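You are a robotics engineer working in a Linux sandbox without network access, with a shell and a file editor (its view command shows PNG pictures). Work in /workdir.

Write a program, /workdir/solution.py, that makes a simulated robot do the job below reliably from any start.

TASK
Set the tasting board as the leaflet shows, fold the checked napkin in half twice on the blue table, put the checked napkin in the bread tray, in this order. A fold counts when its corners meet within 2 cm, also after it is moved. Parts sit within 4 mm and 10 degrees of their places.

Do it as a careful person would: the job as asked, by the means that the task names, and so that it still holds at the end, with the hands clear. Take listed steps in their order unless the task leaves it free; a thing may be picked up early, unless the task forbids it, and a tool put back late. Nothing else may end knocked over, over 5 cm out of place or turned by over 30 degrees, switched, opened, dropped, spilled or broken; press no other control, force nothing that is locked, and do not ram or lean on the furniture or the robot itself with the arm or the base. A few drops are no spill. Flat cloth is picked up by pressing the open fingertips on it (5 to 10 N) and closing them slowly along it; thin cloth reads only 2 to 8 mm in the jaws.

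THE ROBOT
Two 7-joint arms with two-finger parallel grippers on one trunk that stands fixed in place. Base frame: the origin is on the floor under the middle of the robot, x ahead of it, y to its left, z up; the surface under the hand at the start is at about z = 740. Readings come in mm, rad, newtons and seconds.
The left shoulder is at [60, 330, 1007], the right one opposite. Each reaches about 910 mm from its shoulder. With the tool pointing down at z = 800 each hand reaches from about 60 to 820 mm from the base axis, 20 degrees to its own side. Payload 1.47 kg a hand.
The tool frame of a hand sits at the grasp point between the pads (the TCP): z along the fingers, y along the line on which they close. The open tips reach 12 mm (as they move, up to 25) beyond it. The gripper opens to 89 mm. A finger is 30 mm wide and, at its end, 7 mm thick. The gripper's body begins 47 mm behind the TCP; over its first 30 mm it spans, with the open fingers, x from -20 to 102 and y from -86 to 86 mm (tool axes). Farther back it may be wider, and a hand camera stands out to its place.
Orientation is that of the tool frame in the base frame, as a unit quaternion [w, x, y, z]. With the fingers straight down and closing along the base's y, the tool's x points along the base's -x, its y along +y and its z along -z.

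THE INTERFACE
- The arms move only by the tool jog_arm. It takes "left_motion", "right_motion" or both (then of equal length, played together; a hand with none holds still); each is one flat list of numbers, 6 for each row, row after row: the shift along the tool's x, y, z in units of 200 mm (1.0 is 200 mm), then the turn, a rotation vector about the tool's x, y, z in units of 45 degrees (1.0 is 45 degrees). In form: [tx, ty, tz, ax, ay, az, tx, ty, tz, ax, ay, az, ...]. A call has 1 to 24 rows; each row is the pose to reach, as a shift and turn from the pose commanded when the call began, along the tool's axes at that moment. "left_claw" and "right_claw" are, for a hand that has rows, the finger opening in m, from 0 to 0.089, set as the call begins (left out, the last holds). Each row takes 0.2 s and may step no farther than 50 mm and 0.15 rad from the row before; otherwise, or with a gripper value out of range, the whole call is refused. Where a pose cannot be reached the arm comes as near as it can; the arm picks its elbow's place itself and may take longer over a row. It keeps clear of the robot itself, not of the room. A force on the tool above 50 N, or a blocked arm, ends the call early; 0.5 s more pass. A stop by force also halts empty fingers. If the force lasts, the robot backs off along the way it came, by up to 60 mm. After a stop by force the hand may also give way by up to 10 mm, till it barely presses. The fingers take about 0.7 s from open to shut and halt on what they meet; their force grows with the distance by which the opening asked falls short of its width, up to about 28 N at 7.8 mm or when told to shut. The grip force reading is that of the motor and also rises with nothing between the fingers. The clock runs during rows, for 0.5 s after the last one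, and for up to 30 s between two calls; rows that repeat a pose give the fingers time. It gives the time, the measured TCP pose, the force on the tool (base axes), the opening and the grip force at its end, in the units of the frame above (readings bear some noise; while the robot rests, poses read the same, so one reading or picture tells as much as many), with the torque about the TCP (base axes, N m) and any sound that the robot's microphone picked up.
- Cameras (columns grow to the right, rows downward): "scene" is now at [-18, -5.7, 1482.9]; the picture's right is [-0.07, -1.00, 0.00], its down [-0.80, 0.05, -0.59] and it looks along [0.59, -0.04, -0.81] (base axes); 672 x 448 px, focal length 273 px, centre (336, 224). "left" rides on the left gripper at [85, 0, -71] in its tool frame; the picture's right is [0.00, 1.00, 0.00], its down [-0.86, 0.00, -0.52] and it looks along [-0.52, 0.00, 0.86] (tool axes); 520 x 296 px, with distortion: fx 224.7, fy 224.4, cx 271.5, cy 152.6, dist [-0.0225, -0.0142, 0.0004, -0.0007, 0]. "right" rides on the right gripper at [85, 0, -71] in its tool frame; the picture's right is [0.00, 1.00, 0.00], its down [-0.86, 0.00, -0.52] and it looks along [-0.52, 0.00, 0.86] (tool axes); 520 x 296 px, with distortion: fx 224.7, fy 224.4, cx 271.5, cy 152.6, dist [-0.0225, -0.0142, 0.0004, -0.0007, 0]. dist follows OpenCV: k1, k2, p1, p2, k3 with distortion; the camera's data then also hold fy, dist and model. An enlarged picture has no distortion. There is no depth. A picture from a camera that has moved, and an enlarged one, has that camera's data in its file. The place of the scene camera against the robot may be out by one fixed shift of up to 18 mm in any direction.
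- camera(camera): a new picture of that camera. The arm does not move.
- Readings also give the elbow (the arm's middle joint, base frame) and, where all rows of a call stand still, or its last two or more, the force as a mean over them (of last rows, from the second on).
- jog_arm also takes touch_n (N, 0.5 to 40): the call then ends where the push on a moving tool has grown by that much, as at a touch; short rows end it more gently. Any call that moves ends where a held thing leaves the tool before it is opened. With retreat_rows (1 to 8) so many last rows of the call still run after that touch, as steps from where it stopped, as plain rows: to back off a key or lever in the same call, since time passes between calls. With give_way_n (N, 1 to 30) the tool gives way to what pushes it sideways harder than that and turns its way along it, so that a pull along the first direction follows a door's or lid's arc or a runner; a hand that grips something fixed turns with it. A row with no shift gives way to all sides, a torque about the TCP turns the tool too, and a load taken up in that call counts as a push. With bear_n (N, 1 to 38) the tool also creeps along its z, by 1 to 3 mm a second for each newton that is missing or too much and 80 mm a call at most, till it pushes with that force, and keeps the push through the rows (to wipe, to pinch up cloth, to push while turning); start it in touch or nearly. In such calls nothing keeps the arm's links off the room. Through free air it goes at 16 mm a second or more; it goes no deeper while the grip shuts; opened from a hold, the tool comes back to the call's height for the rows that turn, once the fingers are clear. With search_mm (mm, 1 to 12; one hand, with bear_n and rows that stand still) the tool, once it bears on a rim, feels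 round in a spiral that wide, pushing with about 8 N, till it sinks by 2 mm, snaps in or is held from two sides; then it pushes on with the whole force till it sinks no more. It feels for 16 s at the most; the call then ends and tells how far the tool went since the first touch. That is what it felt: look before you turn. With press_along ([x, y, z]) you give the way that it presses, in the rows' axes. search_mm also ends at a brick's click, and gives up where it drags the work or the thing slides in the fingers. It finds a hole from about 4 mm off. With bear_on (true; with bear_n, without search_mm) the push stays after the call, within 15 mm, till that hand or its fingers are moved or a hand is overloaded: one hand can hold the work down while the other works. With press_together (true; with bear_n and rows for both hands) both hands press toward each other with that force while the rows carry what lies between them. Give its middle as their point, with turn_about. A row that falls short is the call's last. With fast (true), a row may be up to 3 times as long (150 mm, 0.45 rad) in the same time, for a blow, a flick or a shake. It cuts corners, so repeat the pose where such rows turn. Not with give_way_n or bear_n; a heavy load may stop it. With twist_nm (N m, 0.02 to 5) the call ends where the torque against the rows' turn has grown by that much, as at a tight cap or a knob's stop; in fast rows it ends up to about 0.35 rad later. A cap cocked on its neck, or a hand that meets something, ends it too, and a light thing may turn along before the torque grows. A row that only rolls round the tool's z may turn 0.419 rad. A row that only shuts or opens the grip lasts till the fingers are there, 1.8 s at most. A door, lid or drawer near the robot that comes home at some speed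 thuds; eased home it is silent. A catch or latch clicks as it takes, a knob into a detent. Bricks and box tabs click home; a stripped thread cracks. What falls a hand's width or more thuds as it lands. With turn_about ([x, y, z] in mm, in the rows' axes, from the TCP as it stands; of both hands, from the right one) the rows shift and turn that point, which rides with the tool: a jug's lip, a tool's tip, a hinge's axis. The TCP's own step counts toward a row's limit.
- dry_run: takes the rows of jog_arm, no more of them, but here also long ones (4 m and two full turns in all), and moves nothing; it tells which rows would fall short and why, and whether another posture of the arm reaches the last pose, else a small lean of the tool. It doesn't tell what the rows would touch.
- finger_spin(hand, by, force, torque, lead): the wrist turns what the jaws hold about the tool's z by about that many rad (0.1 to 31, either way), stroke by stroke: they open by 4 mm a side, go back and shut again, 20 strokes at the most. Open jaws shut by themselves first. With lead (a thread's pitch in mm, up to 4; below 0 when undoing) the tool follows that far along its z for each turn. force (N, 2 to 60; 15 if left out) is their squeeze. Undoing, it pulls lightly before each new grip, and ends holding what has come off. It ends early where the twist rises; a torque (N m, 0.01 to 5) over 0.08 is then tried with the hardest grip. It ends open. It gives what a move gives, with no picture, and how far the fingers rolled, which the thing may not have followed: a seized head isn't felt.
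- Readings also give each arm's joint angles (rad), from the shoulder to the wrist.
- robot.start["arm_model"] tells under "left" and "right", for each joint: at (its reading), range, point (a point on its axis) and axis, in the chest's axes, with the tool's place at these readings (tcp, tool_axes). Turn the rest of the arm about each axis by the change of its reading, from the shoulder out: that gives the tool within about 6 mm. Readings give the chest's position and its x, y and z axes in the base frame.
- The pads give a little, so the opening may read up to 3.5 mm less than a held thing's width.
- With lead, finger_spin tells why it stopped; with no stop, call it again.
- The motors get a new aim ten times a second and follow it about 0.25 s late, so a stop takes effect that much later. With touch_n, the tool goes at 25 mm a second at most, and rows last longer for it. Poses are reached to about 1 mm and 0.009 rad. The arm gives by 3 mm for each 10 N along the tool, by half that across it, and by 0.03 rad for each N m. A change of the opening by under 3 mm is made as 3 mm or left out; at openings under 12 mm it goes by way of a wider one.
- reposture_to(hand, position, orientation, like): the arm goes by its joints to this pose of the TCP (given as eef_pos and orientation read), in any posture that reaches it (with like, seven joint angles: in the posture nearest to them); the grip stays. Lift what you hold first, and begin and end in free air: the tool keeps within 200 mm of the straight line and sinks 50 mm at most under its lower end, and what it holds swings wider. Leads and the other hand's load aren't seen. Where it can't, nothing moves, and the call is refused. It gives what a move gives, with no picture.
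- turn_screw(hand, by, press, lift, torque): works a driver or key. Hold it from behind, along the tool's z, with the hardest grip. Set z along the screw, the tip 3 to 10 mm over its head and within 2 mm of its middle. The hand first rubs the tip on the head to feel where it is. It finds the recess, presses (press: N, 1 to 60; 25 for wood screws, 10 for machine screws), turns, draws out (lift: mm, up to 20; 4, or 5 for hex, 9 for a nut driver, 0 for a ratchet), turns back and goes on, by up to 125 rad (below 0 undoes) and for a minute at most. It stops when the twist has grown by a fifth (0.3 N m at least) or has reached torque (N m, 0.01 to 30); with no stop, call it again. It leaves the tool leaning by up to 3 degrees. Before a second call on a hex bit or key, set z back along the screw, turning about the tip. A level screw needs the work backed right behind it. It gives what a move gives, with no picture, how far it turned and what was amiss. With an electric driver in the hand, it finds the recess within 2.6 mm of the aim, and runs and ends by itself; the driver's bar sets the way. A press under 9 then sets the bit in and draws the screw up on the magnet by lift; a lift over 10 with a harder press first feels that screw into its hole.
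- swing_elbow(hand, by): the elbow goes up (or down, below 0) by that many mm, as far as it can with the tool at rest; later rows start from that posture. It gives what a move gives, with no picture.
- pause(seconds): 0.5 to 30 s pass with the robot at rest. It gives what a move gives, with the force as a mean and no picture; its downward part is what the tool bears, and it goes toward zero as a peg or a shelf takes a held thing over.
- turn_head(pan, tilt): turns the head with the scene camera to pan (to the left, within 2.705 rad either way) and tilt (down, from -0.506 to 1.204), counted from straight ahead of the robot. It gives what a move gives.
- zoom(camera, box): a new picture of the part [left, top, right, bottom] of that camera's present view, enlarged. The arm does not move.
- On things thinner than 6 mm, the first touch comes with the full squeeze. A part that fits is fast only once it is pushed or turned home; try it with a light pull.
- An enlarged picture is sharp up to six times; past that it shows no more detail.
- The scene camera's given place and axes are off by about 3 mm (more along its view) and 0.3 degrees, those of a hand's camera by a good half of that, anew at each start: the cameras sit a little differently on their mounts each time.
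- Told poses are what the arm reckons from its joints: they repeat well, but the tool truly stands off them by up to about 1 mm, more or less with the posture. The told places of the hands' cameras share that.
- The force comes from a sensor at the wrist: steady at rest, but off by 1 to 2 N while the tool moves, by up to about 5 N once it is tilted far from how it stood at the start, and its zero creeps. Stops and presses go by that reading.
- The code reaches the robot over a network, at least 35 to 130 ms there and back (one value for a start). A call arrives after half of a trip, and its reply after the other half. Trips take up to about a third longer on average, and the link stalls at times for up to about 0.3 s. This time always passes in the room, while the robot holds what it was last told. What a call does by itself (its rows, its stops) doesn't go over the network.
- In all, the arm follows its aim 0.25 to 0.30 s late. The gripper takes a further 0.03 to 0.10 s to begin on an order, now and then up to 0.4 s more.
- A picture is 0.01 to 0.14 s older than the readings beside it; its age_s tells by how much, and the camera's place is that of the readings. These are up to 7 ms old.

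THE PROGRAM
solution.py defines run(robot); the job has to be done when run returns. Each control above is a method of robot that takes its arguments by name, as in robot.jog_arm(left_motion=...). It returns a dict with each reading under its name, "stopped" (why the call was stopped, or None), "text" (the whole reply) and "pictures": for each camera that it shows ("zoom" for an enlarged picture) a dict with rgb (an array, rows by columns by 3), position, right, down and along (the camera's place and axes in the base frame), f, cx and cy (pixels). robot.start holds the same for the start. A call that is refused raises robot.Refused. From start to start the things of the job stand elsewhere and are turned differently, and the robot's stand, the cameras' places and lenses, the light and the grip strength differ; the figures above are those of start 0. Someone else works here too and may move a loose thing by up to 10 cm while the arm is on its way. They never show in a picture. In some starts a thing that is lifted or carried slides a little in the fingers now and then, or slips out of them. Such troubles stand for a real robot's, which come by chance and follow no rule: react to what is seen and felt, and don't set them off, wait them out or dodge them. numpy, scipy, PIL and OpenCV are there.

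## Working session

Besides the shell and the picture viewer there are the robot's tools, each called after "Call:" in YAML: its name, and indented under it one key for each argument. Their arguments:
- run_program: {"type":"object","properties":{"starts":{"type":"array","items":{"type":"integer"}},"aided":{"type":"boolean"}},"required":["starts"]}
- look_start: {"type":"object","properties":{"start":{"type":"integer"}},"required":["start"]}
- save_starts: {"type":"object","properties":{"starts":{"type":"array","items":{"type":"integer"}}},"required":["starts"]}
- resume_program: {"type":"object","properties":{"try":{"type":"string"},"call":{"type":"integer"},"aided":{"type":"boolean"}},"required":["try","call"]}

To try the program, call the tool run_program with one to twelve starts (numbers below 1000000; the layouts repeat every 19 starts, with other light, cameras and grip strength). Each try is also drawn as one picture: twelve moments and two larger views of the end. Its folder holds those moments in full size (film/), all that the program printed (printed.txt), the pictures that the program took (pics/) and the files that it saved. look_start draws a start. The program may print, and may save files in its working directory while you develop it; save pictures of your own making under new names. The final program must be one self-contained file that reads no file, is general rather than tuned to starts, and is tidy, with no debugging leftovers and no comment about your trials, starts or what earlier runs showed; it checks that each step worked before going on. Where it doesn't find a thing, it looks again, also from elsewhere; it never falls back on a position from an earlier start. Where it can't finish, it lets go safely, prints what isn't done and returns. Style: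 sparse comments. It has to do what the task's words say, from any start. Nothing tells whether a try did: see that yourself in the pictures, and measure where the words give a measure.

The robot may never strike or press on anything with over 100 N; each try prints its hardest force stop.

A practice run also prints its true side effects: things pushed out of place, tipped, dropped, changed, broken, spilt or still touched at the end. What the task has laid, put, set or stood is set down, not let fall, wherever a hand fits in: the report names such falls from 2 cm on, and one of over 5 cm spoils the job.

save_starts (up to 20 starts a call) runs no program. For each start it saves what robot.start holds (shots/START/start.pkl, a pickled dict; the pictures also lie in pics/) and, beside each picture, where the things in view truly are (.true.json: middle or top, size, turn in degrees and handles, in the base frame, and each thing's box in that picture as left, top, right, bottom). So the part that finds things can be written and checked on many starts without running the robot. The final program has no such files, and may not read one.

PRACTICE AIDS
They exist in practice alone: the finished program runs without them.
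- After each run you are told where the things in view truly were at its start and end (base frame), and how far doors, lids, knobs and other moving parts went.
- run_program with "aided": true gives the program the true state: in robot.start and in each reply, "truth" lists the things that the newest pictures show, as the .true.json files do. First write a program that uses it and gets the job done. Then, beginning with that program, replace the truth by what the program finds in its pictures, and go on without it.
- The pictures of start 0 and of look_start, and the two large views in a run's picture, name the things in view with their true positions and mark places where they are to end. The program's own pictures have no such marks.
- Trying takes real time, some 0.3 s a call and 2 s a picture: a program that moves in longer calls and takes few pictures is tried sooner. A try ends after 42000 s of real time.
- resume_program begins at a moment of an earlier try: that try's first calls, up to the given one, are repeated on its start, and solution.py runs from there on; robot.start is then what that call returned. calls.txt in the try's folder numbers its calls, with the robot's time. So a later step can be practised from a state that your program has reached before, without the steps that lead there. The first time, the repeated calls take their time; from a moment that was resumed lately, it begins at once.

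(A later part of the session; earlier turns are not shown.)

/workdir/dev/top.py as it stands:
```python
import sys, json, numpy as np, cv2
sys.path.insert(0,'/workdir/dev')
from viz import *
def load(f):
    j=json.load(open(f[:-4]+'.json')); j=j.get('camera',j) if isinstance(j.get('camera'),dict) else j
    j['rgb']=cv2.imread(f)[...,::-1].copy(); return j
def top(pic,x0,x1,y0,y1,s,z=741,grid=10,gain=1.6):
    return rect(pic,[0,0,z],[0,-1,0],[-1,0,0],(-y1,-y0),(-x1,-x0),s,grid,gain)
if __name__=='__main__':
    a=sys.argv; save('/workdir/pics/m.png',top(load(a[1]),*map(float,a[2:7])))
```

```bash
cd /workdir && ls && cat src/core.py
```

```text
__pycache__
dev
mk.sh
pics
runs
shots
solution.py
src
start0
"""Set the tasting board, fold the napkin in half twice and put it in the bread tray.

Lengths are in mm and angles in rad, in the base frame.
"""
import math

import cv2
import numpy as np
from scipy import ndimage
from scipy.spatial.transform import Rotation

PI = math.pi
UP = np.array([0.0, 0.0, 1.0])
HANDS = ("left", "right")
TABLE = 740.0


class Failed(Exception):
    """A step that could not be done."""


# ---------------------------------------------------------------- geometry

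def unit(v):
    v = np.array(v, float)
    return v / np.linalg.norm(v)


def heading(angle):
    return np.array([math.cos(angle), math.sin(angle), 0.0])


def bearing(v):
    return math.atan2(v[1], v[0])


def at_height(p, z):
    return np.array([p[0], p[1], z], float)


def apart(p, q):
    return math.hypot(p[0] - q[0], p[1] - q[1])


def wrap(angle, near=0.0, period=2 * PI):
    return near + (angle - near + period / 2) % period - period / 2


def pose(p, yaw, lean=(0.0, 0.0)):
    """Tool pose: place, turn about the vertical and the way in which the fingertips swing.

    At yaw 0 the jaws close along y and the hand's camera is on the robot's side.
    """
    return np.array([p[0], p[1], p[2], yaw, lean[0], lean[1]], float)


def shifted(P, offset):
    return P + np.r_[offset, np.zeros(6 - len(offset))]


def axes(P):
    tilt = Rotation.from_rotvec([P[5], -P[4], 0.0])
    return (tilt * Rotation.from_rotvec([0.0, 0.0, P[3]])).as_matrix() @ np.diag([-1.0, 1.0, -1.0])


def tip_reach(opening):
    """How far the fingertips stand beyond the TCP."""
    return float(np.interp(opening, [0, 10, 20, 30, 40, 50, 60, 70, 89],
                           [24.6, 25.2, 25.3, 25.0, 24.3, 23.2, 21.4, 19.0, 12.5]))


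# ---------------------------------------------------------------- pictures

class View:
    """A picture with its camera's place, corrected by `shift`."""

    def __init__(self, picture, shift=0.0):
        self.rgb = np.asarray(picture["rgb"], np.float32)
        self.eye = np.array(picture["position"], float) + shift
        self.axes = np.array([picture[k] for k in ("right", "down", "along")], float)
        self.focus = np.array([picture["f"], picture.get("fy") or picture["f"]], float)
        self.centre = np.array([picture["cx"], picture["cy"]], float)
        self.dist = picture.get("dist")

    def project(self, points):
        d = (np.asarray(points, float) - self.eye) @ self.axes.T
        x, y = np.moveaxis(d[..., :2] / np.maximum(d[..., 2:], 1e-3), -1, 0)
        if self.dist is not None:
            k1, k2, p1, p2, k3 = self.dist
            r2 = np.minimum(x * x + y * y, 2.5)
            k = 1 + r2 * (k1 + r2 * (k2 + r2 * k3))
            x, y = (x * k + 2 * p1 * x * y + p2 * (r2 + 2 * x * x),
                    y * k + p1 * (r2 + 2 * y * y) + 2 * p2 * x * y)
        return np.stack([x, y], -1) * self.focus + self.centre

    def sees(self, points, margin=1.0):
        uv = self.project(points)
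        return np.all((uv >= margin) & (uv <= np.array(self.rgb.shape[1::-1]) - margin), -1)

    def sample(self, points, image=None):
        """What the picture shows at a two-dimensional array of points; zero outside it."""
        uv = np.clip(self.project(points) - 0.5, -9, 9999).astype(np.float32)
        return cv2.remap(self.rgb if image is None else image, uv[..., 0], uv[..., 1], cv2.INTER_LINEAR)


def grid(origin, u, us, v, vs):
    """Points origin + u * us[i] + v * vs[j], indexed [i, j]."""
    return origin + np.asarray(us)[:, None, None] * u + np.asarray(vs)[None, :, None] * v


def span(low, high, step=1.0):
    return np.arange(low, high + step / 2, step)


def peak(values):
    """Fractional index of the largest value."""
    i = int(np.argmax(values))
    if 0 < i < len(values) - 1:
        a, b, c = values[i - 1:i + 2]
        if a - 2 * b + c < 0:
            return i + 0.5 * (a - c) / (a - 2 * b + c)
    return float(i)


def robust_solve(A, b, scale):
    """Least squares that discounts rows which are off by more than `scale`."""
    w = np.ones(len(b))
    for s in scale * np.array([8, 4, 2, 1, 1, 1]):
        x = np.linalg.lstsq(A * w[:, None], b * w, rcond=None)[0]
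        w = 1 / (1 + ((A @ x - b) / s) ** 2)
    return x, np.abs(A @ x - b) < scale


def fingertip_shift(view, tcp, tool, opening):
    """Error of a hand camera's told place, in tool axes, from the outline of the open pads."""
    half, tip = opening / 2, tip_reach(opening)
    marks = []
    for s in (-1, 1):
        marks += [([x, s * half, tip], [0, -s, 0]) for x in span(-10, 10, 2)]
        marks += [([-15, s * half, tip - z], [-1, 0, 0]) for z in span(6, 26, 2)]
        marks += [([14.1, s * (half + y), tip - 0.9], [0.7, 0, 0.7]) for y in span(2.5, 5.5, 0.5)]
    points = tcp + np.array([m[0] for m in marks]) @ tool.T
    outward = np.array([m[1] for m in marks], float)
    light = np.log(view.rgb.max(2) + 8)
    shift = np.zeros(3)
    for reach in (7.0, 2.0):
        steps = span(-reach, reach, 0.1)
        base = points - tool @ shift
        lines = base[:, None] + steps[None, :, None] * (outward @ tool.T)[:, None]
        rise = ndimage.gaussian_filter1d(view.sample(lines, light), 4, axis=1, order=1)
        found = np.array([peak(r) for r in rise]) * 0.1 - reach
        along = np.array([[1, 0, 0] if n[1] else [0, 1, 0] if n[2] else [0, 0, 1] for n in outward])
        normals = np.cross(along, (base - view.eye) @ tool)
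        normals /= np.linalg.norm(normals, axis=1, keepdims=True)
        change, good = robust_solve(normals, -found * (normals * outward).sum(1), 0.25)
        shift += change
    return shift, good.mean()


def colour_gain(rgb):
    """Channel gains that take out a camera's colour cast, with the blue table as the reference."""
    pixels = np.asarray(rgb, np.float32).reshape(-1, 3)
    blue = pixels[(pixels[:, 2] > 1.35 * pixels[:, 0] + 5) & (pixels[:, 2] > pixels[:, 1] + 5)]
    if len(blue) < 500:
        return np.ones(3, np.float32)
    return np.array([40, 52, 72], np.float32) / np.maximum(np.median(blue, 0), 5)


# ---------------------------------------------------------------- the robot

class Arms:
    """Moves the hands by poses in the base frame and takes calibrated pictures."""

    def __init__(self, robot):
        self.robot = robot
        self.last = robot.start
        self.yaw = {h: PI + s * self.last[h + "_joint angles"][6] for h, s in zip(HANDS, (1, -1))}
        self.lens = {c: self.last["pictures"][c] for c in HANDS + ("scene",)}
        self.gain = {c: colour_gain(p["rgb"]) for c, p in self.lens.items()}
        self.shift = {c: np.zeros(3) for c in self.lens}
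        self.mount = {}
        for h in HANDS:
            view, tool = View(self.lens[h]), self.tool(h)
            self.mount[h] = ((view.eye - self.tcp(h)) @ tool, view.axes @ tool)

    def tcp(self, hand):
        return np.array(self.last[hand + "_eef_pos"], float)

    def tool(self, hand):
        w, x, y, z = self.last[hand + "_orientation"]
        return Rotation.from_quat([x, y, z, w]).as_matrix()

    def width(self, hand):
        return self.last[hand + "_width"]

    def force(self, hand):
        return np.array(self.last[hand + "_wrist_force"], float)

    def pose(self, hand):
        tool = self.tool(hand)
        down = tool[:, 2]
        lean = down[:2] * math.acos(np.clip(-down[2], -1, 1)) / max(math.hypot(*down[:2]), 1e-9)
        upright = Rotation.from_rotvec([-lean[1], lean[0], 0]).apply(-tool[:, 0])
        self.yaw[hand] = wrap(bearing(upright), self.yaw[hand])
        return pose(self.tcp(hand), self.yaw[hand], lean)

    def rows(self, hand, path):
        tcp, tool = self.tcp(hand), self.tool(hand)
        rows = [np.r_[(P[:3] - tcp) @ tool / 200, Rotation.from_matrix(tool.T @ axes(P)).as_rotvec() / (PI / 4)]
                for P in path]
        return [float(v) for v in np.ravel(rows)]

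    def play(self, paths, claws=None, **options):
        """Runs equally long paths, a pose for each row. Returns why they were stopped, or None."""
        count = len(next(iter(paths.values())))
        for first in range(0, count, 24):
            call = dict(options)
            for h, path in paths.items():
                call[h + "_motion"] = self.rows(h, path[first:first + 24])
                if claws and h in claws:
                    call[h + "_claw"] = claws[h] / 1000
            self.last = self.robot.jog_arm(**call)
            for h, path in paths.items():
                goal = path[first:first + 24][-1]
                reached = np.linalg.norm(self.tcp(h) - goal[:3]) < 12
                if reached:
                    self.yaw[h] = goal[3]
                self.pose(h)
                if not (reached or options or self.last["stopped"]):
                    raise Failed(f"the {h} arm does not reach {goal[:3].round()}")
            if self.last["stopped"]:
                if not options:
                    raise Failed(f"an arm was stopped: {self.last['stopped']}")
                return self.last["stopped"]
        return None

    def follow(self, routes, claws=None, step=40.0, rest=0, **options):
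        """Takes the hands together through their waypoints, then waits for `rest` rows."""
        now = {h: self.pose(h) for h in routes}
        paths = {h: [] for h in routes}
        for goals in zip(*routes.values()):
            change = {h: g - now[h] for h, g in zip(routes, goals)}
            count = max(math.ceil(max(np.linalg.norm(c[:3]) / step, (abs(c[3]) + np.linalg.norm(c[4:])) / 0.13, 1))
                        for c in change.values())
            for h, c in change.items():
                paths[h] += [now[h] + c * i / count for i in range(1, count + 1)]
                now[h] = now[h] + c
        return self.play({h: p + p[-1:] * rest for h, p in paths.items()}, claws, **options)

    def move(self, goals, claws=None, **options):
        return self.follow({h: [g] for h, g in goals.items()}, claws, **options)

    def shift_by(self, hands, offset, claws=None, **options):
        return self.move({h: shifted(self.pose(h), offset) for h in hands}, claws, **options)

    def grip(self, claws, rest=3):
        self.shift_by(claws, [0, 0, 0], claws, rest=rest)

    def park(self, hands=HANDS, yaws=None):
        """Takes the hands up and to the sides, out of the scene camera's way."""
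        routes = {}
        for h in hands:
            now = self.pose(h)
            aside = pose([260, 600 if h == "left" else -600, 960], (yaws or {}).get(h, PI))
            routes[h] = [pose(at_height(now, max(now[2], 900)), now[3]), aside]
        self.follow(routes)

    def look(self, camera, around=None, radius=0.0):
        """A picture; enlarged to a level square of that half size if `around` is given."""
        guess = View(self.lens[camera], self.shift[camera])
        if camera in HANDS:
            place, turn = self.mount[camera]
            guess.eye = self.tcp(camera) + self.tool(camera) @ (place + self.shift[camera])
            guess.axes = turn @ self.tool(camera).T
        if around is None:
            picture = self.robot.camera(camera=camera)["pictures"][camera]
        else:
            square = np.reshape(around, (-1, 1, 3)) + radius * np.array([[1, 1, 0], [1, -1, 0], [-1, 1, 0], [-1, -1, 0]])
            size = np.array(guess.rgb.shape[1::-1], float)
            uv = np.clip(guess.project(square).reshape(-1, 2), 0, size)
            half = size * np.clip((np.ptp(uv, axis=0) / size).max(), 1 / 6, 1) / 2
            middle = np.clip((uv.min(0) + uv.max(0)) / 2, half, size - half)
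            box = [int(round(v)) for v in np.r_[middle - half, middle + half]]
            picture = self.robot.zoom(camera=camera, box=box)["pictures"]["zoom"]
        view = View(picture, self.tool(camera) @ self.shift[camera] if camera in HANDS else self.shift[camera])
        view.rgb *= self.gain[camera]
        return view

    def calibrate_hand(self, hand):
        """Ties a hand's camera to its fingertips; the jaws are open and over the table."""
        tips = self.tcp(hand) + np.array([[0, s * 45, 0] for s in (-1, 1)]) @ self.tool(hand).T
        self.shift[hand] = np.zeros(3)
        shift, share = fingertip_shift(self.look(hand, tips, 22), self.tcp(hand), self.tool(hand), self.width(hand))
        if share > 0.4 and np.linalg.norm(shift) < 12:
            self.shift[hand] = shift

    def calibrate_scene(self, view, seen, true):
        """Corrects the scene camera's place by points that a hand's camera has measured too."""
        rays = [unit(p - view.eye) for p in seen]
        A = np.vstack([np.eye(3) - np.outer(r, r) for r in rays] + [0.03 * np.eye(3)])
        b = np.concatenate([(np.eye(3) - np.outer(r, r)) @ (p - view.eye) for r, p in zip(rays, true)] + [np.zeros(3)])
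        self.shift["scene"] = view.eye + robust_solve(A, b, 1.5)[0] - self.lens["scene"]["position"]
```

```bash
cd /workdir && cat src/cloth.py && cat dev/m_cloth.py && cat mk.sh && ls dev && ls runs 2>/dev/null | tail -5
```

```text
# ---------------------------------------------------------------- seeing the napkin

X, Y = heading(0), heading(PI / 2)
CHECK = 15.0
CLOTH = TABLE + 1


def channels(rgb):
    return np.moveaxis(rgb + 3, -1, 0)


def largest(mask):
    labels, count = ndimage.label(mask)
    return labels == 1 + np.argmax(np.bincount(labels.ravel())[1:]) if count else mask


class Cloth:
    """The napkin's outline and checks as a picture shows them around a point."""

    def __init__(self, view, near, radius, step=1.0):
        self.view, self.origin, self.radius, self.step = view, np.array(near, float), radius, step
        steps = span(-radius, radius, step)
        points = grid(self.origin, X, steps, Y, steps)
        r, g, b = channels(cv2.GaussianBlur(view.sample(points), (0, 0), 0.8))
        red = ndimage.binary_opening((r > 2 * g) & (g < 1.4 * b) & (r > 25), np.ones((int(4 / step),) * 2))
        near_red = ndimage.distance_transform_edt(~red) * step < 25 if red.any() else red
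        mask = near_red & (r > 0.88 * b) & ((g < 1.33 * b) | (r > 2 * g)) & ((r > 1.3 * g) | (r > 60))
        mask = ndimage.binary_opening(mask & view.sees(points), np.ones((int(3 / step),) * 2))
        self.mask = ndimage.binary_fill_holes(largest(ndimage.binary_closing(mask, np.ones((3, 3)))))
        self.points = points[self.mask]
        self.area = len(self.points) * step ** 2

    def frame(self):
        """Middle, forward and leftward axes and size of the rectangle round the outline."""
        angle = wrap(math.radians(cv2.minAreaRect(self.points[:, :2].astype(np.float32))[2]), 0, PI / 2)
        ahead, left = heading(angle), heading(angle + PI / 2)
        uv = (self.points - self.origin) @ np.array([ahead, left]).T
        middle = (uv.min(0) + uv.max(0)) / 2
        return self.origin + middle[0] * ahead + middle[1] * left, ahead, left, np.ptp(uv, axis=0)

    def corner(self, outward):
        return self.points[np.argmax(self.points @ outward)] + 0.5 * self.step * unit(outward)

    def edge(self, p, outward, reach=25.0):
        """Where the outline crosses the line through p, within `reach` of it."""
        steps = span(-reach, reach, self.step / 2)
        index = (p + steps[:, None] * outward - self.origin)[:, :2] / self.step + self.radius / self.step
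        inside = ndimage.map_coordinates(self.mask.astype(np.float32), index.T, order=1) > 0.5
        if not inside.any() or inside[-1]:
            raise Failed("the napkin's edge is not where it was")
        return p + steps[np.flatnonzero(inside)[-1]] * outward

    def check_line(self, p, along, band, sign=None):
        """The border between two checks nearest to p, and its sign: +1 where red follows white."""
        steps = span(-2.2 * CHECK, 2.2 * CHECK, 0.5)
        r, g, b = channels(self.view.sample(grid(p, along, steps, np.cross(UP, along), span(-band, band, 0.5))))
        redness, window = np.log(r / g).mean(1), np.hanning(len(steps))
        wave = np.sum(window * (redness - np.average(redness, weights=window)) * np.exp(-1j * PI * steps / CHECK))
        rising = -np.angle(wave) * CHECK / PI - CHECK / 2
        offsets = {1: wrap(rising, 0, 2 * CHECK), -1: wrap(rising + CHECK, 0, 2 * CHECK)}
        sign = sign or min(offsets, key=lambda s: abs(offsets[s]))
        return p + offsets[sign] * along, sign


def find_cloth(arms, z=CLOTH):
    """The napkin as the scene camera sees it; the hands have to be out of the way."""
    rough = Cloth(arms.look("scene"), [520, 100, z], 600, 2.0)
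    if rough.area < 8000:
        raise Failed("the napkin is not in sight")
    middle, _, _, size = rough.frame()
    radius = size.max() * 0.55 + 25
    return Cloth(arms.look("scene", middle, radius), middle, radius + 20)


# ---------------------------------------------------------------- handling the napkin

def fingertips_at(p, yaw, opening, lean=(0.0, 0.0)):
    """The pose that puts the lowest edge of the fingertips at p."""
    P = pose(p, yaw, lean)
    tool = axes(P)
    corner = -13 * np.sign(tool[2, 0]) if abs(tool[2, 0]) > 0.03 else 0.0
    return shifted(P, -tool @ [corner, 0, tip_reach(opening)])


def touch_down(arms, goals):
    """Lowers the hands, one after the other, till the fingertips touch."""
    arms.move({h: shifted(P, 11 * UP) for h, P in goals.items()})
    for h, P in goals.items():
        if not arms.move({h: shifted(P, -10 * UP)}, touch_n=2.5):
            raise Failed("no surface under the fingertips")


def pinch(arms, goals, opening, force, stride, drift=np.zeros(3)):
    """Presses the open fingertips on the cloth and closes them along it.

    With `drift` the hand moves along, so that the finger on that side stays put.
    Returns the poses at the pinch.
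    """
    def pressing(gap):
        now = {}
        for h, P in goals.items():
            down = axes(P)[:, 2]
            now[h] = shifted(P, drift * (opening - max(gap, 6)) / 2 + down * (arms.tcp(h)[2] - P[2]) / down[2])
        return now

    touch_down(arms, goals)
    arms.move(pressing(opening), rest=3, bear_n=force)
    for gap in [*np.linspace(opening, 14, math.ceil((opening - 14) / stride) + 1)[1:], 0]:
        arms.play({h: [P] for h, P in pressing(gap).items()}, {h: gap for h in goals}, bear_n=force)
    arms.grip({h: 0 for h in goals}, rest=0)
    base = pressing(0)
    arms.move({h: shifted(P, 12 * UP) for h, P in base.items()})
    return base


def holds_cloth(arms, hands):
    return all(1.0 < arms.width(h) < 13 for h in hands)


def let_go(arms, hands):
    arms.grip({h: 24 for h in hands}, rest=2)
    arms.shift_by(hands, 100 * UP)


def lay_down(arms, base, way, hang, end, drag, tilt=0.0):
    """Lifts the pinched line till the halves hang together, and lays them down along `way`.

    The hands finish at the offset `end` from the pinch.
    """
    def route(points):
        return {h: [shifted(P, np.r_[end + (s - hang - drag) * way + z * UP, 0, -lean * tilt * way[:2]])
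                    for s, z, lean in points] for h, P in base.items()}

    arms.follow({h: [shifted(P, (hang + 27) * UP)] for h, P in base.items()}, step=20)
    if not holds_cloth(arms, base):
        return False
    arms.follow(route([(-25, hang + 25, 0), (0, hang - 2, 0), (0.3 * hang, 0.72 * hang, 0.3),
                       (0.6 * hang, 0.42 * hang, 0.7), (0.85 * hang, 0.2 * hang, 1),
                       (hang + 0.3 * drag, 14, 1), (hang + drag, 10, 1)]), step=20)
    return holds_cloth(arms, base)


def first_fold(arms):
    """Lifts the napkin by its middle line and lays it down with the far half underneath.

    Returns the sign of the check line that crosses the strip in its middle.
    """
    rough = find_cloth(arms)
    middle, ahead, left, size = rough.frame()
    outward = {"left": left, "right": -left}
    yaw = 1.5 * PI + bearing(ahead)
    arms.move({h: pose(at_height(middle + o * (size[1] / 2 - 25), 890), yaw) for h, o in outward.items()},
              {h: 89 for h in HANDS}, rest=2)
    seen, corners, sides = [], [], {}
    for h, o in outward.items():
        arms.calibrate_hand(h)
        sides[h] = Cloth(arms.look(h), middle + o * size[1] / 2, 250)
        for d in (o + ahead, o - ahead):
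            seen.append(rough.corner(d))
            corners.append(sides[h].corner(d))
    far_left, near_left, far_right, near_right = corners
    arms.calibrate_scene(rough.view, seen, corners)
    across = rough.check_line((seen[1] + seen[3]) / 2 + 25 * ahead, left, 10)[1]
    spots, sign = {}, None
    for h, p in (("left", (far_left + near_left) / 2), ("right", (far_right + near_right) / 2)):
        spots[h], sign = sides[h].check_line(sides[h].edge(p, outward[h]) - 20.5 * outward[h], ahead, 10, sign)
    line = unit(spots["left"] - spots["right"])
    ahead = np.cross(line, UP)
    goals = {h: fingertips_at(p, 1.5 * PI + bearing(ahead), 40) for h, p in spots.items()}
    arms.move({h: shifted(P, 45 * UP) for h, P in goals.items()}, {h: 40 for h in HANDS})
    base = pinch(arms, goals, 40, 7, 40)
    centre = (spots["left"] + spots["right"]) / 2
    free_edge = np.clip(370 - centre[0], -130, -15)
    held = holds_cloth(arms, HANDS) and lay_down(arms, base, ahead, 170, (free_edge + 154) * ahead, 50)
    let_go(arms, HANDS)
    if not held:
        raise Failed("the napkin slipped out")
    return across


def second_fold(arms, sign, tray):
    """Lifts the strip by the lower layer's edge and by the crease, and lays it down towards the tray."""
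    arms.park(yaws={"left": PI, "right": 1.6 * PI})
    strip = find_cloth(arms)
    middle, ahead, left, size = strip.frame()
    near_left, near_right = strip.corner(left - ahead), strip.corner(-left - ahead)
    left = unit(near_left - near_right)
    ahead = np.cross(left, UP)
    tab = strip.edge((near_left + near_right) / 2, -ahead)
    ridge = strip.check_line(strip.edge(tab + size[0] * ahead, ahead, 35) - 26 * ahead, left, 10, sign)[0]
    goals = {"left": fingertips_at(ridge, PI + bearing(ahead), 66),
             "right": fingertips_at(tab + 4 * ahead, 2 * PI + bearing(ahead), 66, -0.1 * ahead[:2])}
    arms.move({h: shifted(P, 120 * UP) for h, P in goals.items()}, {h: 66 for h in HANDS})
    arms.move({h: shifted(P, 50 * UP) for h, P in goals.items()}, rest=2)
    close = Cloth(arms.look("right", tab + 10 * ahead, 60), tab, 70, 0.5)
    tab = close.check_line(close.edge(tab, -ahead, 12) + 3 * ahead, left, 1.5, sign)[0]
    ends = [close.edge(tab + s * 36 * left, -ahead, 15) for s in (1, -1)]
    inward = np.cross(unit(ends[0] - ends[1]), UP)
    tab += ((ends[0] + ends[1]) / 2 - tab) @ inward * inward + 3.5 * inward
    close = Cloth(arms.look("left", ridge + 10 * ahead, 60), ridge, 70, 0.5)
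    ridge = close.check_line(close.edge(ridge + 26 * ahead, ahead, 15) - 26 * ahead, left, 10, sign)[0]
    goals = {"left": fingertips_at(ridge, PI + bearing(ahead), 66),
             "right": fingertips_at(tab, 2 * PI + bearing(inward), 66, -0.1 * inward[:2])}
    base = pinch(arms, goals, 66, 8, 12)
    way = np.cross(UP, unit(ridge - tab))
    end = np.clip(150 - middle[1], 0, 125)
    held = holds_cloth(arms, HANDS) and lay_down(arms, base, way, 152, end * way, 45, TILT)
    let_go(arms, HANDS)
    if not held:
        raise Failed("the napkin slipped out")


def carry(arms, tray):
    """Takes the folded napkin by its spine and draws it low over the rim into the tray."""
    arms.park(yaws={"left": PI, "right": 1.5 * PI})
    packet = find_cloth(arms, CLOTH + 3)
    middle, ahead, left, size = packet.frame()
    spine = packet.edge(middle + left * size[1] / 2, left)
    arms.move({"left": shifted(fingertips_at(spine, PI + bearing(ahead), 30), 120 * UP)}, {"left": 30})
    arms.shift_by(["left"], -60 * UP, rest=2)
    close = Cloth(arms.look("left", spine, 60), spine, 70, 0.5)
    ends = [close.edge(spine + s * 14 * ahead, left, 15) for s in (1, -1)]
    spine = (ends[0] + ends[1]) / 2
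    goal = fingertips_at(spine - 7 * left - 2 * UP, PI + bearing(ahead), 30)
    base = pinch(arms, {"left": goal}, 30, 7, 12, -left)["left"]
    if not holds_cloth(arms, ["left"]):
        let_go(arms, ["left"])
        raise Failed("the napkin slipped out")
    centre, way = tray
    trail = 150.0
    start, finish = base[:3] - trail * left, centre + (80 - trail) * way
    pull = apart(start, finish)
    route = [shifted(base, 28 * UP + 6 * left)]
    for t in np.linspace(0, 1, 17)[1:]:
        ends = np.array([start, pull * left, finish, pull * way])
        p = np.array([2 * t**3 - 3 * t**2 + 1, t**3 - 2 * t**2 + t, 3 * t**2 - 2 * t**3, t**3 - t**2]) @ ends
        d = np.array([6 * t**2 - 6 * t, 3 * t**2 - 4 * t + 1, 6 * t - 6 * t**2, 3 * t**2 - 2 * t]) @ ends
        p = p + trail * heading(bearing(d))
        route.append(pose(at_height(p, base[2] + np.interp(t, [0.8, 1], [45, 14])), PI / 2 + bearing(d)))
    arms.follow({"left": route}, step=20)
    let_go(arms, ["left"])


TILT = 0.0

def variant(n):
    import os
    k=0
    while True:
        try: os.close(os.open(f'/tmp/variant_{k}',os.O_CREAT|os.O_EXCL)); return k%n
        except FileExistsError: k+=1
def truth(robot,name):
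    for t in robot.camera(camera='scene')['truth']:
        if t['name']==name: return t
def report(robot,tag):
    C=np.array(truth(robot,'checked napkin')['own_corners']); m=C.mean(0)
    print(tag,'x',(C-m)[:,0].round().astype(int),'y',(C-m)[:,1].round().astype(int),'z',(C[:,2]-741).astype(int),'SPREAD',round(max(np.linalg.norm(p-q) for p in C for q in C))); return C
_pinch=pinch
def pinch(arms,goals,*a,**k):
    r=_pinch(arms,goals,*a,**k); print('  pinch',[(g[:2].round().astype(int).tolist(),arms.width(h)) for h,g in goals.items()]); return r
def run(robot):
    global TILT
    arms=Arms(robot); TILT=[0,0.5][variant(2)]; print('TILT',TILT)
    try:
        arms.park(yaws={'left':1.5*PI,'right':1.5*PI})
        t=truth(robot,'bread tray'); tray=(np.array(t['top'],float),heading(wrap(math.radians(t['yaw']),PI/2,PI/2)))
        sign=first_fold(arms); print('shift',{k:v.round(1).tolist() for k,v in arms.shift.items()},sign)
        C=np.array(truth(robot,'checked napkin')['own_corners']); print('top-lower',(C[0]-C[3])[:2],(C[1]-C[2])[:2])
        second_fold(arms,sign,tray); report(robot,'fold2')
        carry(arms,tray); arms.park(['left']); C=report(robot,'tray'); d=C.mean(0)-tray[0]; print('corner in tray',round(d@tray[1]),round(d@np.cross(tray[1],UP)))
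        arms.look('scene',tray[0],150)
    except (Failed,robot.Refused) as e: print('FAILED',e)
#!/bin/bash
cd /workdir; cat "$@" > solution.py; rm -f /tmp/variant_*; python3 -m py_compile solution.py
dev_sum.py
e1.py
e10.py
e2.py
e3.py
e4.py
e5.py
e6.py
e7.py
e8.py
e9.py
lay.py
lib0.py
lib1.py
lib2.py
m_cloth.py
mont.py
t_cal.py
top.py
tops.py
viz.py
zs.py
050_start19
051_start0
052_start19
053_start0
053_start13
```

```bash
cd /workdir && ls runs/053_start0 runs/053_start0/* | head -80; cat runs/053_start0/printed.txt; cat runs/053_start0/calls.txt | cut -c1-150 | head -100; cat dev/zs.py dev/tops.py dev/mont.py
```

```text
runs/053_start0/calls.txt
runs/053_start0/film.png
runs/053_start0/printed.txt
runs/053_start0/solution.py

runs/053_start0:
calls.txt
film
film.png
pics
printed.txt
solution.py

runs/053_start0/film:
00_0s.png
01_9s.png
02_15s.png
03_20s.png
04_32s.png
05_40s.png
06_51s.png
07_62s.png
08_73s.png
09_78s.png
10_84s.png
11_95s.png

runs/053_start0/pics:
000_left.json
000_left.png
000_right.json
000_right.png
000_scene.json
000_scene.png
004_scene.json
004_scene.png
005_scene.json
005_scene.png
006_zoom.json
006_zoom.png
008_zoom.json
008_zoom.png
009_left.json
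009_left.png
010_zoom.json
010_zoom.png
011_right.json
011_right.png
030_scene.json
030_scene.png
032_scene.json
032_scene.png
033_zoom.json
033_zoom.png
037_zoom.json
037_zoom.png
038_zoom.json
038_zoom.png
059_scene.json
059_scene.png
062_scene.json
062_scene.png
063_zoom.json
063_zoom.png
066_zoom.json
066_zoom.png
TILT 0.5
  pinch [([505, 164], 2.0), ([518, -161], 2.0)]
shift {'left': [-1.3, -0.7, 0.8], 'right': [-2.3, 1.2, 1.5], 'scene': [6.2, -11.7, -11.3]} -1
top-lower [-7.  8.] [-6.  9.]
  pinch [([523, 6], 2.5), ([364, -3], 1.5)]
fold2 x [-14  12  14 -13] y [ 15  -8 -17  10] z [0 1 0 1] SPREAD 43
  pinch [([456, 137], 0.0)]
FAILED the napkin slipped out
1 5.4 s jog_arm
2 8.8 s jog_arm
3 8.8 s camera
4 8.9 s camera
5 9.0 s zoom
6 12.9 s jog_arm
7 13.0 s zoom
8 13.0 s camera
9 13.2 s zoom
10 13.2 s camera
11 14.8 s jog_arm
12 15.6 s jog_arm
13 17.0 s jog_arm
14 18.4 s jog_arm
15 19.8 s jog_arm
16 21.1 s jog_arm
17 22.4 s jog_arm
18 23.1 s jog_arm
19 23.9 s jog_arm
20 26.5 s jog_arm
21 31.9 s jog_arm
22 33.6 s jog_arm
23 35.0 s jog_arm
24 36.3 s jog_arm
25 36.4 s camera
26 40.0 s jog_arm
27 40.0 s camera
28 40.1 s zoom
29 45.0 s jog_arm
30 46.4 s jog_arm
31 46.4 s zoom
32 46.5 s zoom
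33 48.1 s jog_arm
34 49.4 s jog_arm
35 50.8 s jog_arm
36 53.2 s jog_arm
37 54.5 s jog_arm
38 55.8 s jog_arm
39 56.6 s jog_arm
40 57.4 s jog_arm
41 58.7 s jog_arm
42 60.0 s jog_arm
43 60.7 s jog_arm
44 62.0 s jog_arm
45 64.6 s jog_arm
46 69.8 s jog_arm
47 71.6 s jog_arm
48 72.8 s jog_arm
49 72.8 s camera
50 78.1 s jog_arm
51 78.1 s camera
52 78.3 s zoom
53 81.7 s jog_arm
54 83.1 s jog_arm
55 83.1 s zoom
56 84.1 s jog_arm
57 85.5 s jog_arm
58 86.9 s jog_arm
59 88.2 s jog_arm
60 89.5 s jog_arm
61 90.3 s jog_arm
62 91.0 s jog_arm
63 92.0 s jog_arm
64 93.3 s jog_arm
65 94.5 s jog_arm
import sys,glob,subprocess
fs=[]
idx=[int(i) for i in sys.argv[2].split(',')]
for d in sys.argv[3:]:
    for r in sorted(glob.glob(f'/workdir/runs/{d}')):
        z=sorted(glob.glob(r+'/pics/*zoom.png')); fs+=[z[i] for i in idx]
subprocess.run(['python3','/workdir/dev/mont.py','/workdir/pics/m.png',str(len(idx)),sys.argv[1]]+fs)
import sys,glob; sys.path.insert(0,'/workdir/dev')
from top import *
x0,x1,y0,y1,s=map(float,sys.argv[1:6]); ims=[]
for a in sys.argv[6:]:
    d,_,k=a.partition(':'); f=sorted(glob.glob(f'/workdir/runs/{d}/pics/*zoom.png'))[int(k or -1)]
    im=top(load(f),x0,x1,y0,y1,s); cv2.putText(im,a,(3,14),0,0.5,(255,255,0),1); ims.append(im)
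save('/workdir/pics/m.png',np.hstack(ims))
import sys, glob
from PIL import Image, ImageDraw
out=sys.argv[1]; cols=int(sys.argv[2]); sc=float(sys.argv[3]); fs=sys.argv[4:]
ims=[Image.open(f).convert('RGB') for f in fs]
ims=[i.resize((int(i.width*sc),int(i.height*sc)),Image.LANCZOS) for i in ims]
w=max(i.width for i in ims);h=max(i.height for i in ims)
rows=(len(ims)+cols-1)//cols
M=Image.new('RGB',(w*cols,h*rows))
for k,i in enumerate(ims):
    ImageDraw.Draw(i).text((3,3),fs[k].split('/')[-1][:-4],fill=(255,255,0))
    M.paste(i,(w*(k%cols),h*(k//cols)))
M.save(out)
```

```bash
cd /workdir && python3 dev/mont.py pics/m.png 3 0.7 runs/053_start0/pics/0{33,37,38}_zoom.png runs/053_start0/pics/0{63,66}_zoom.png runs/053_start0/film/06_51s.png  runs/053_start0/film/07_62s.png runs/053_start0/film/08_73s.png runs/053_start0/film/11_95s.png
```

```text
(no output)
```

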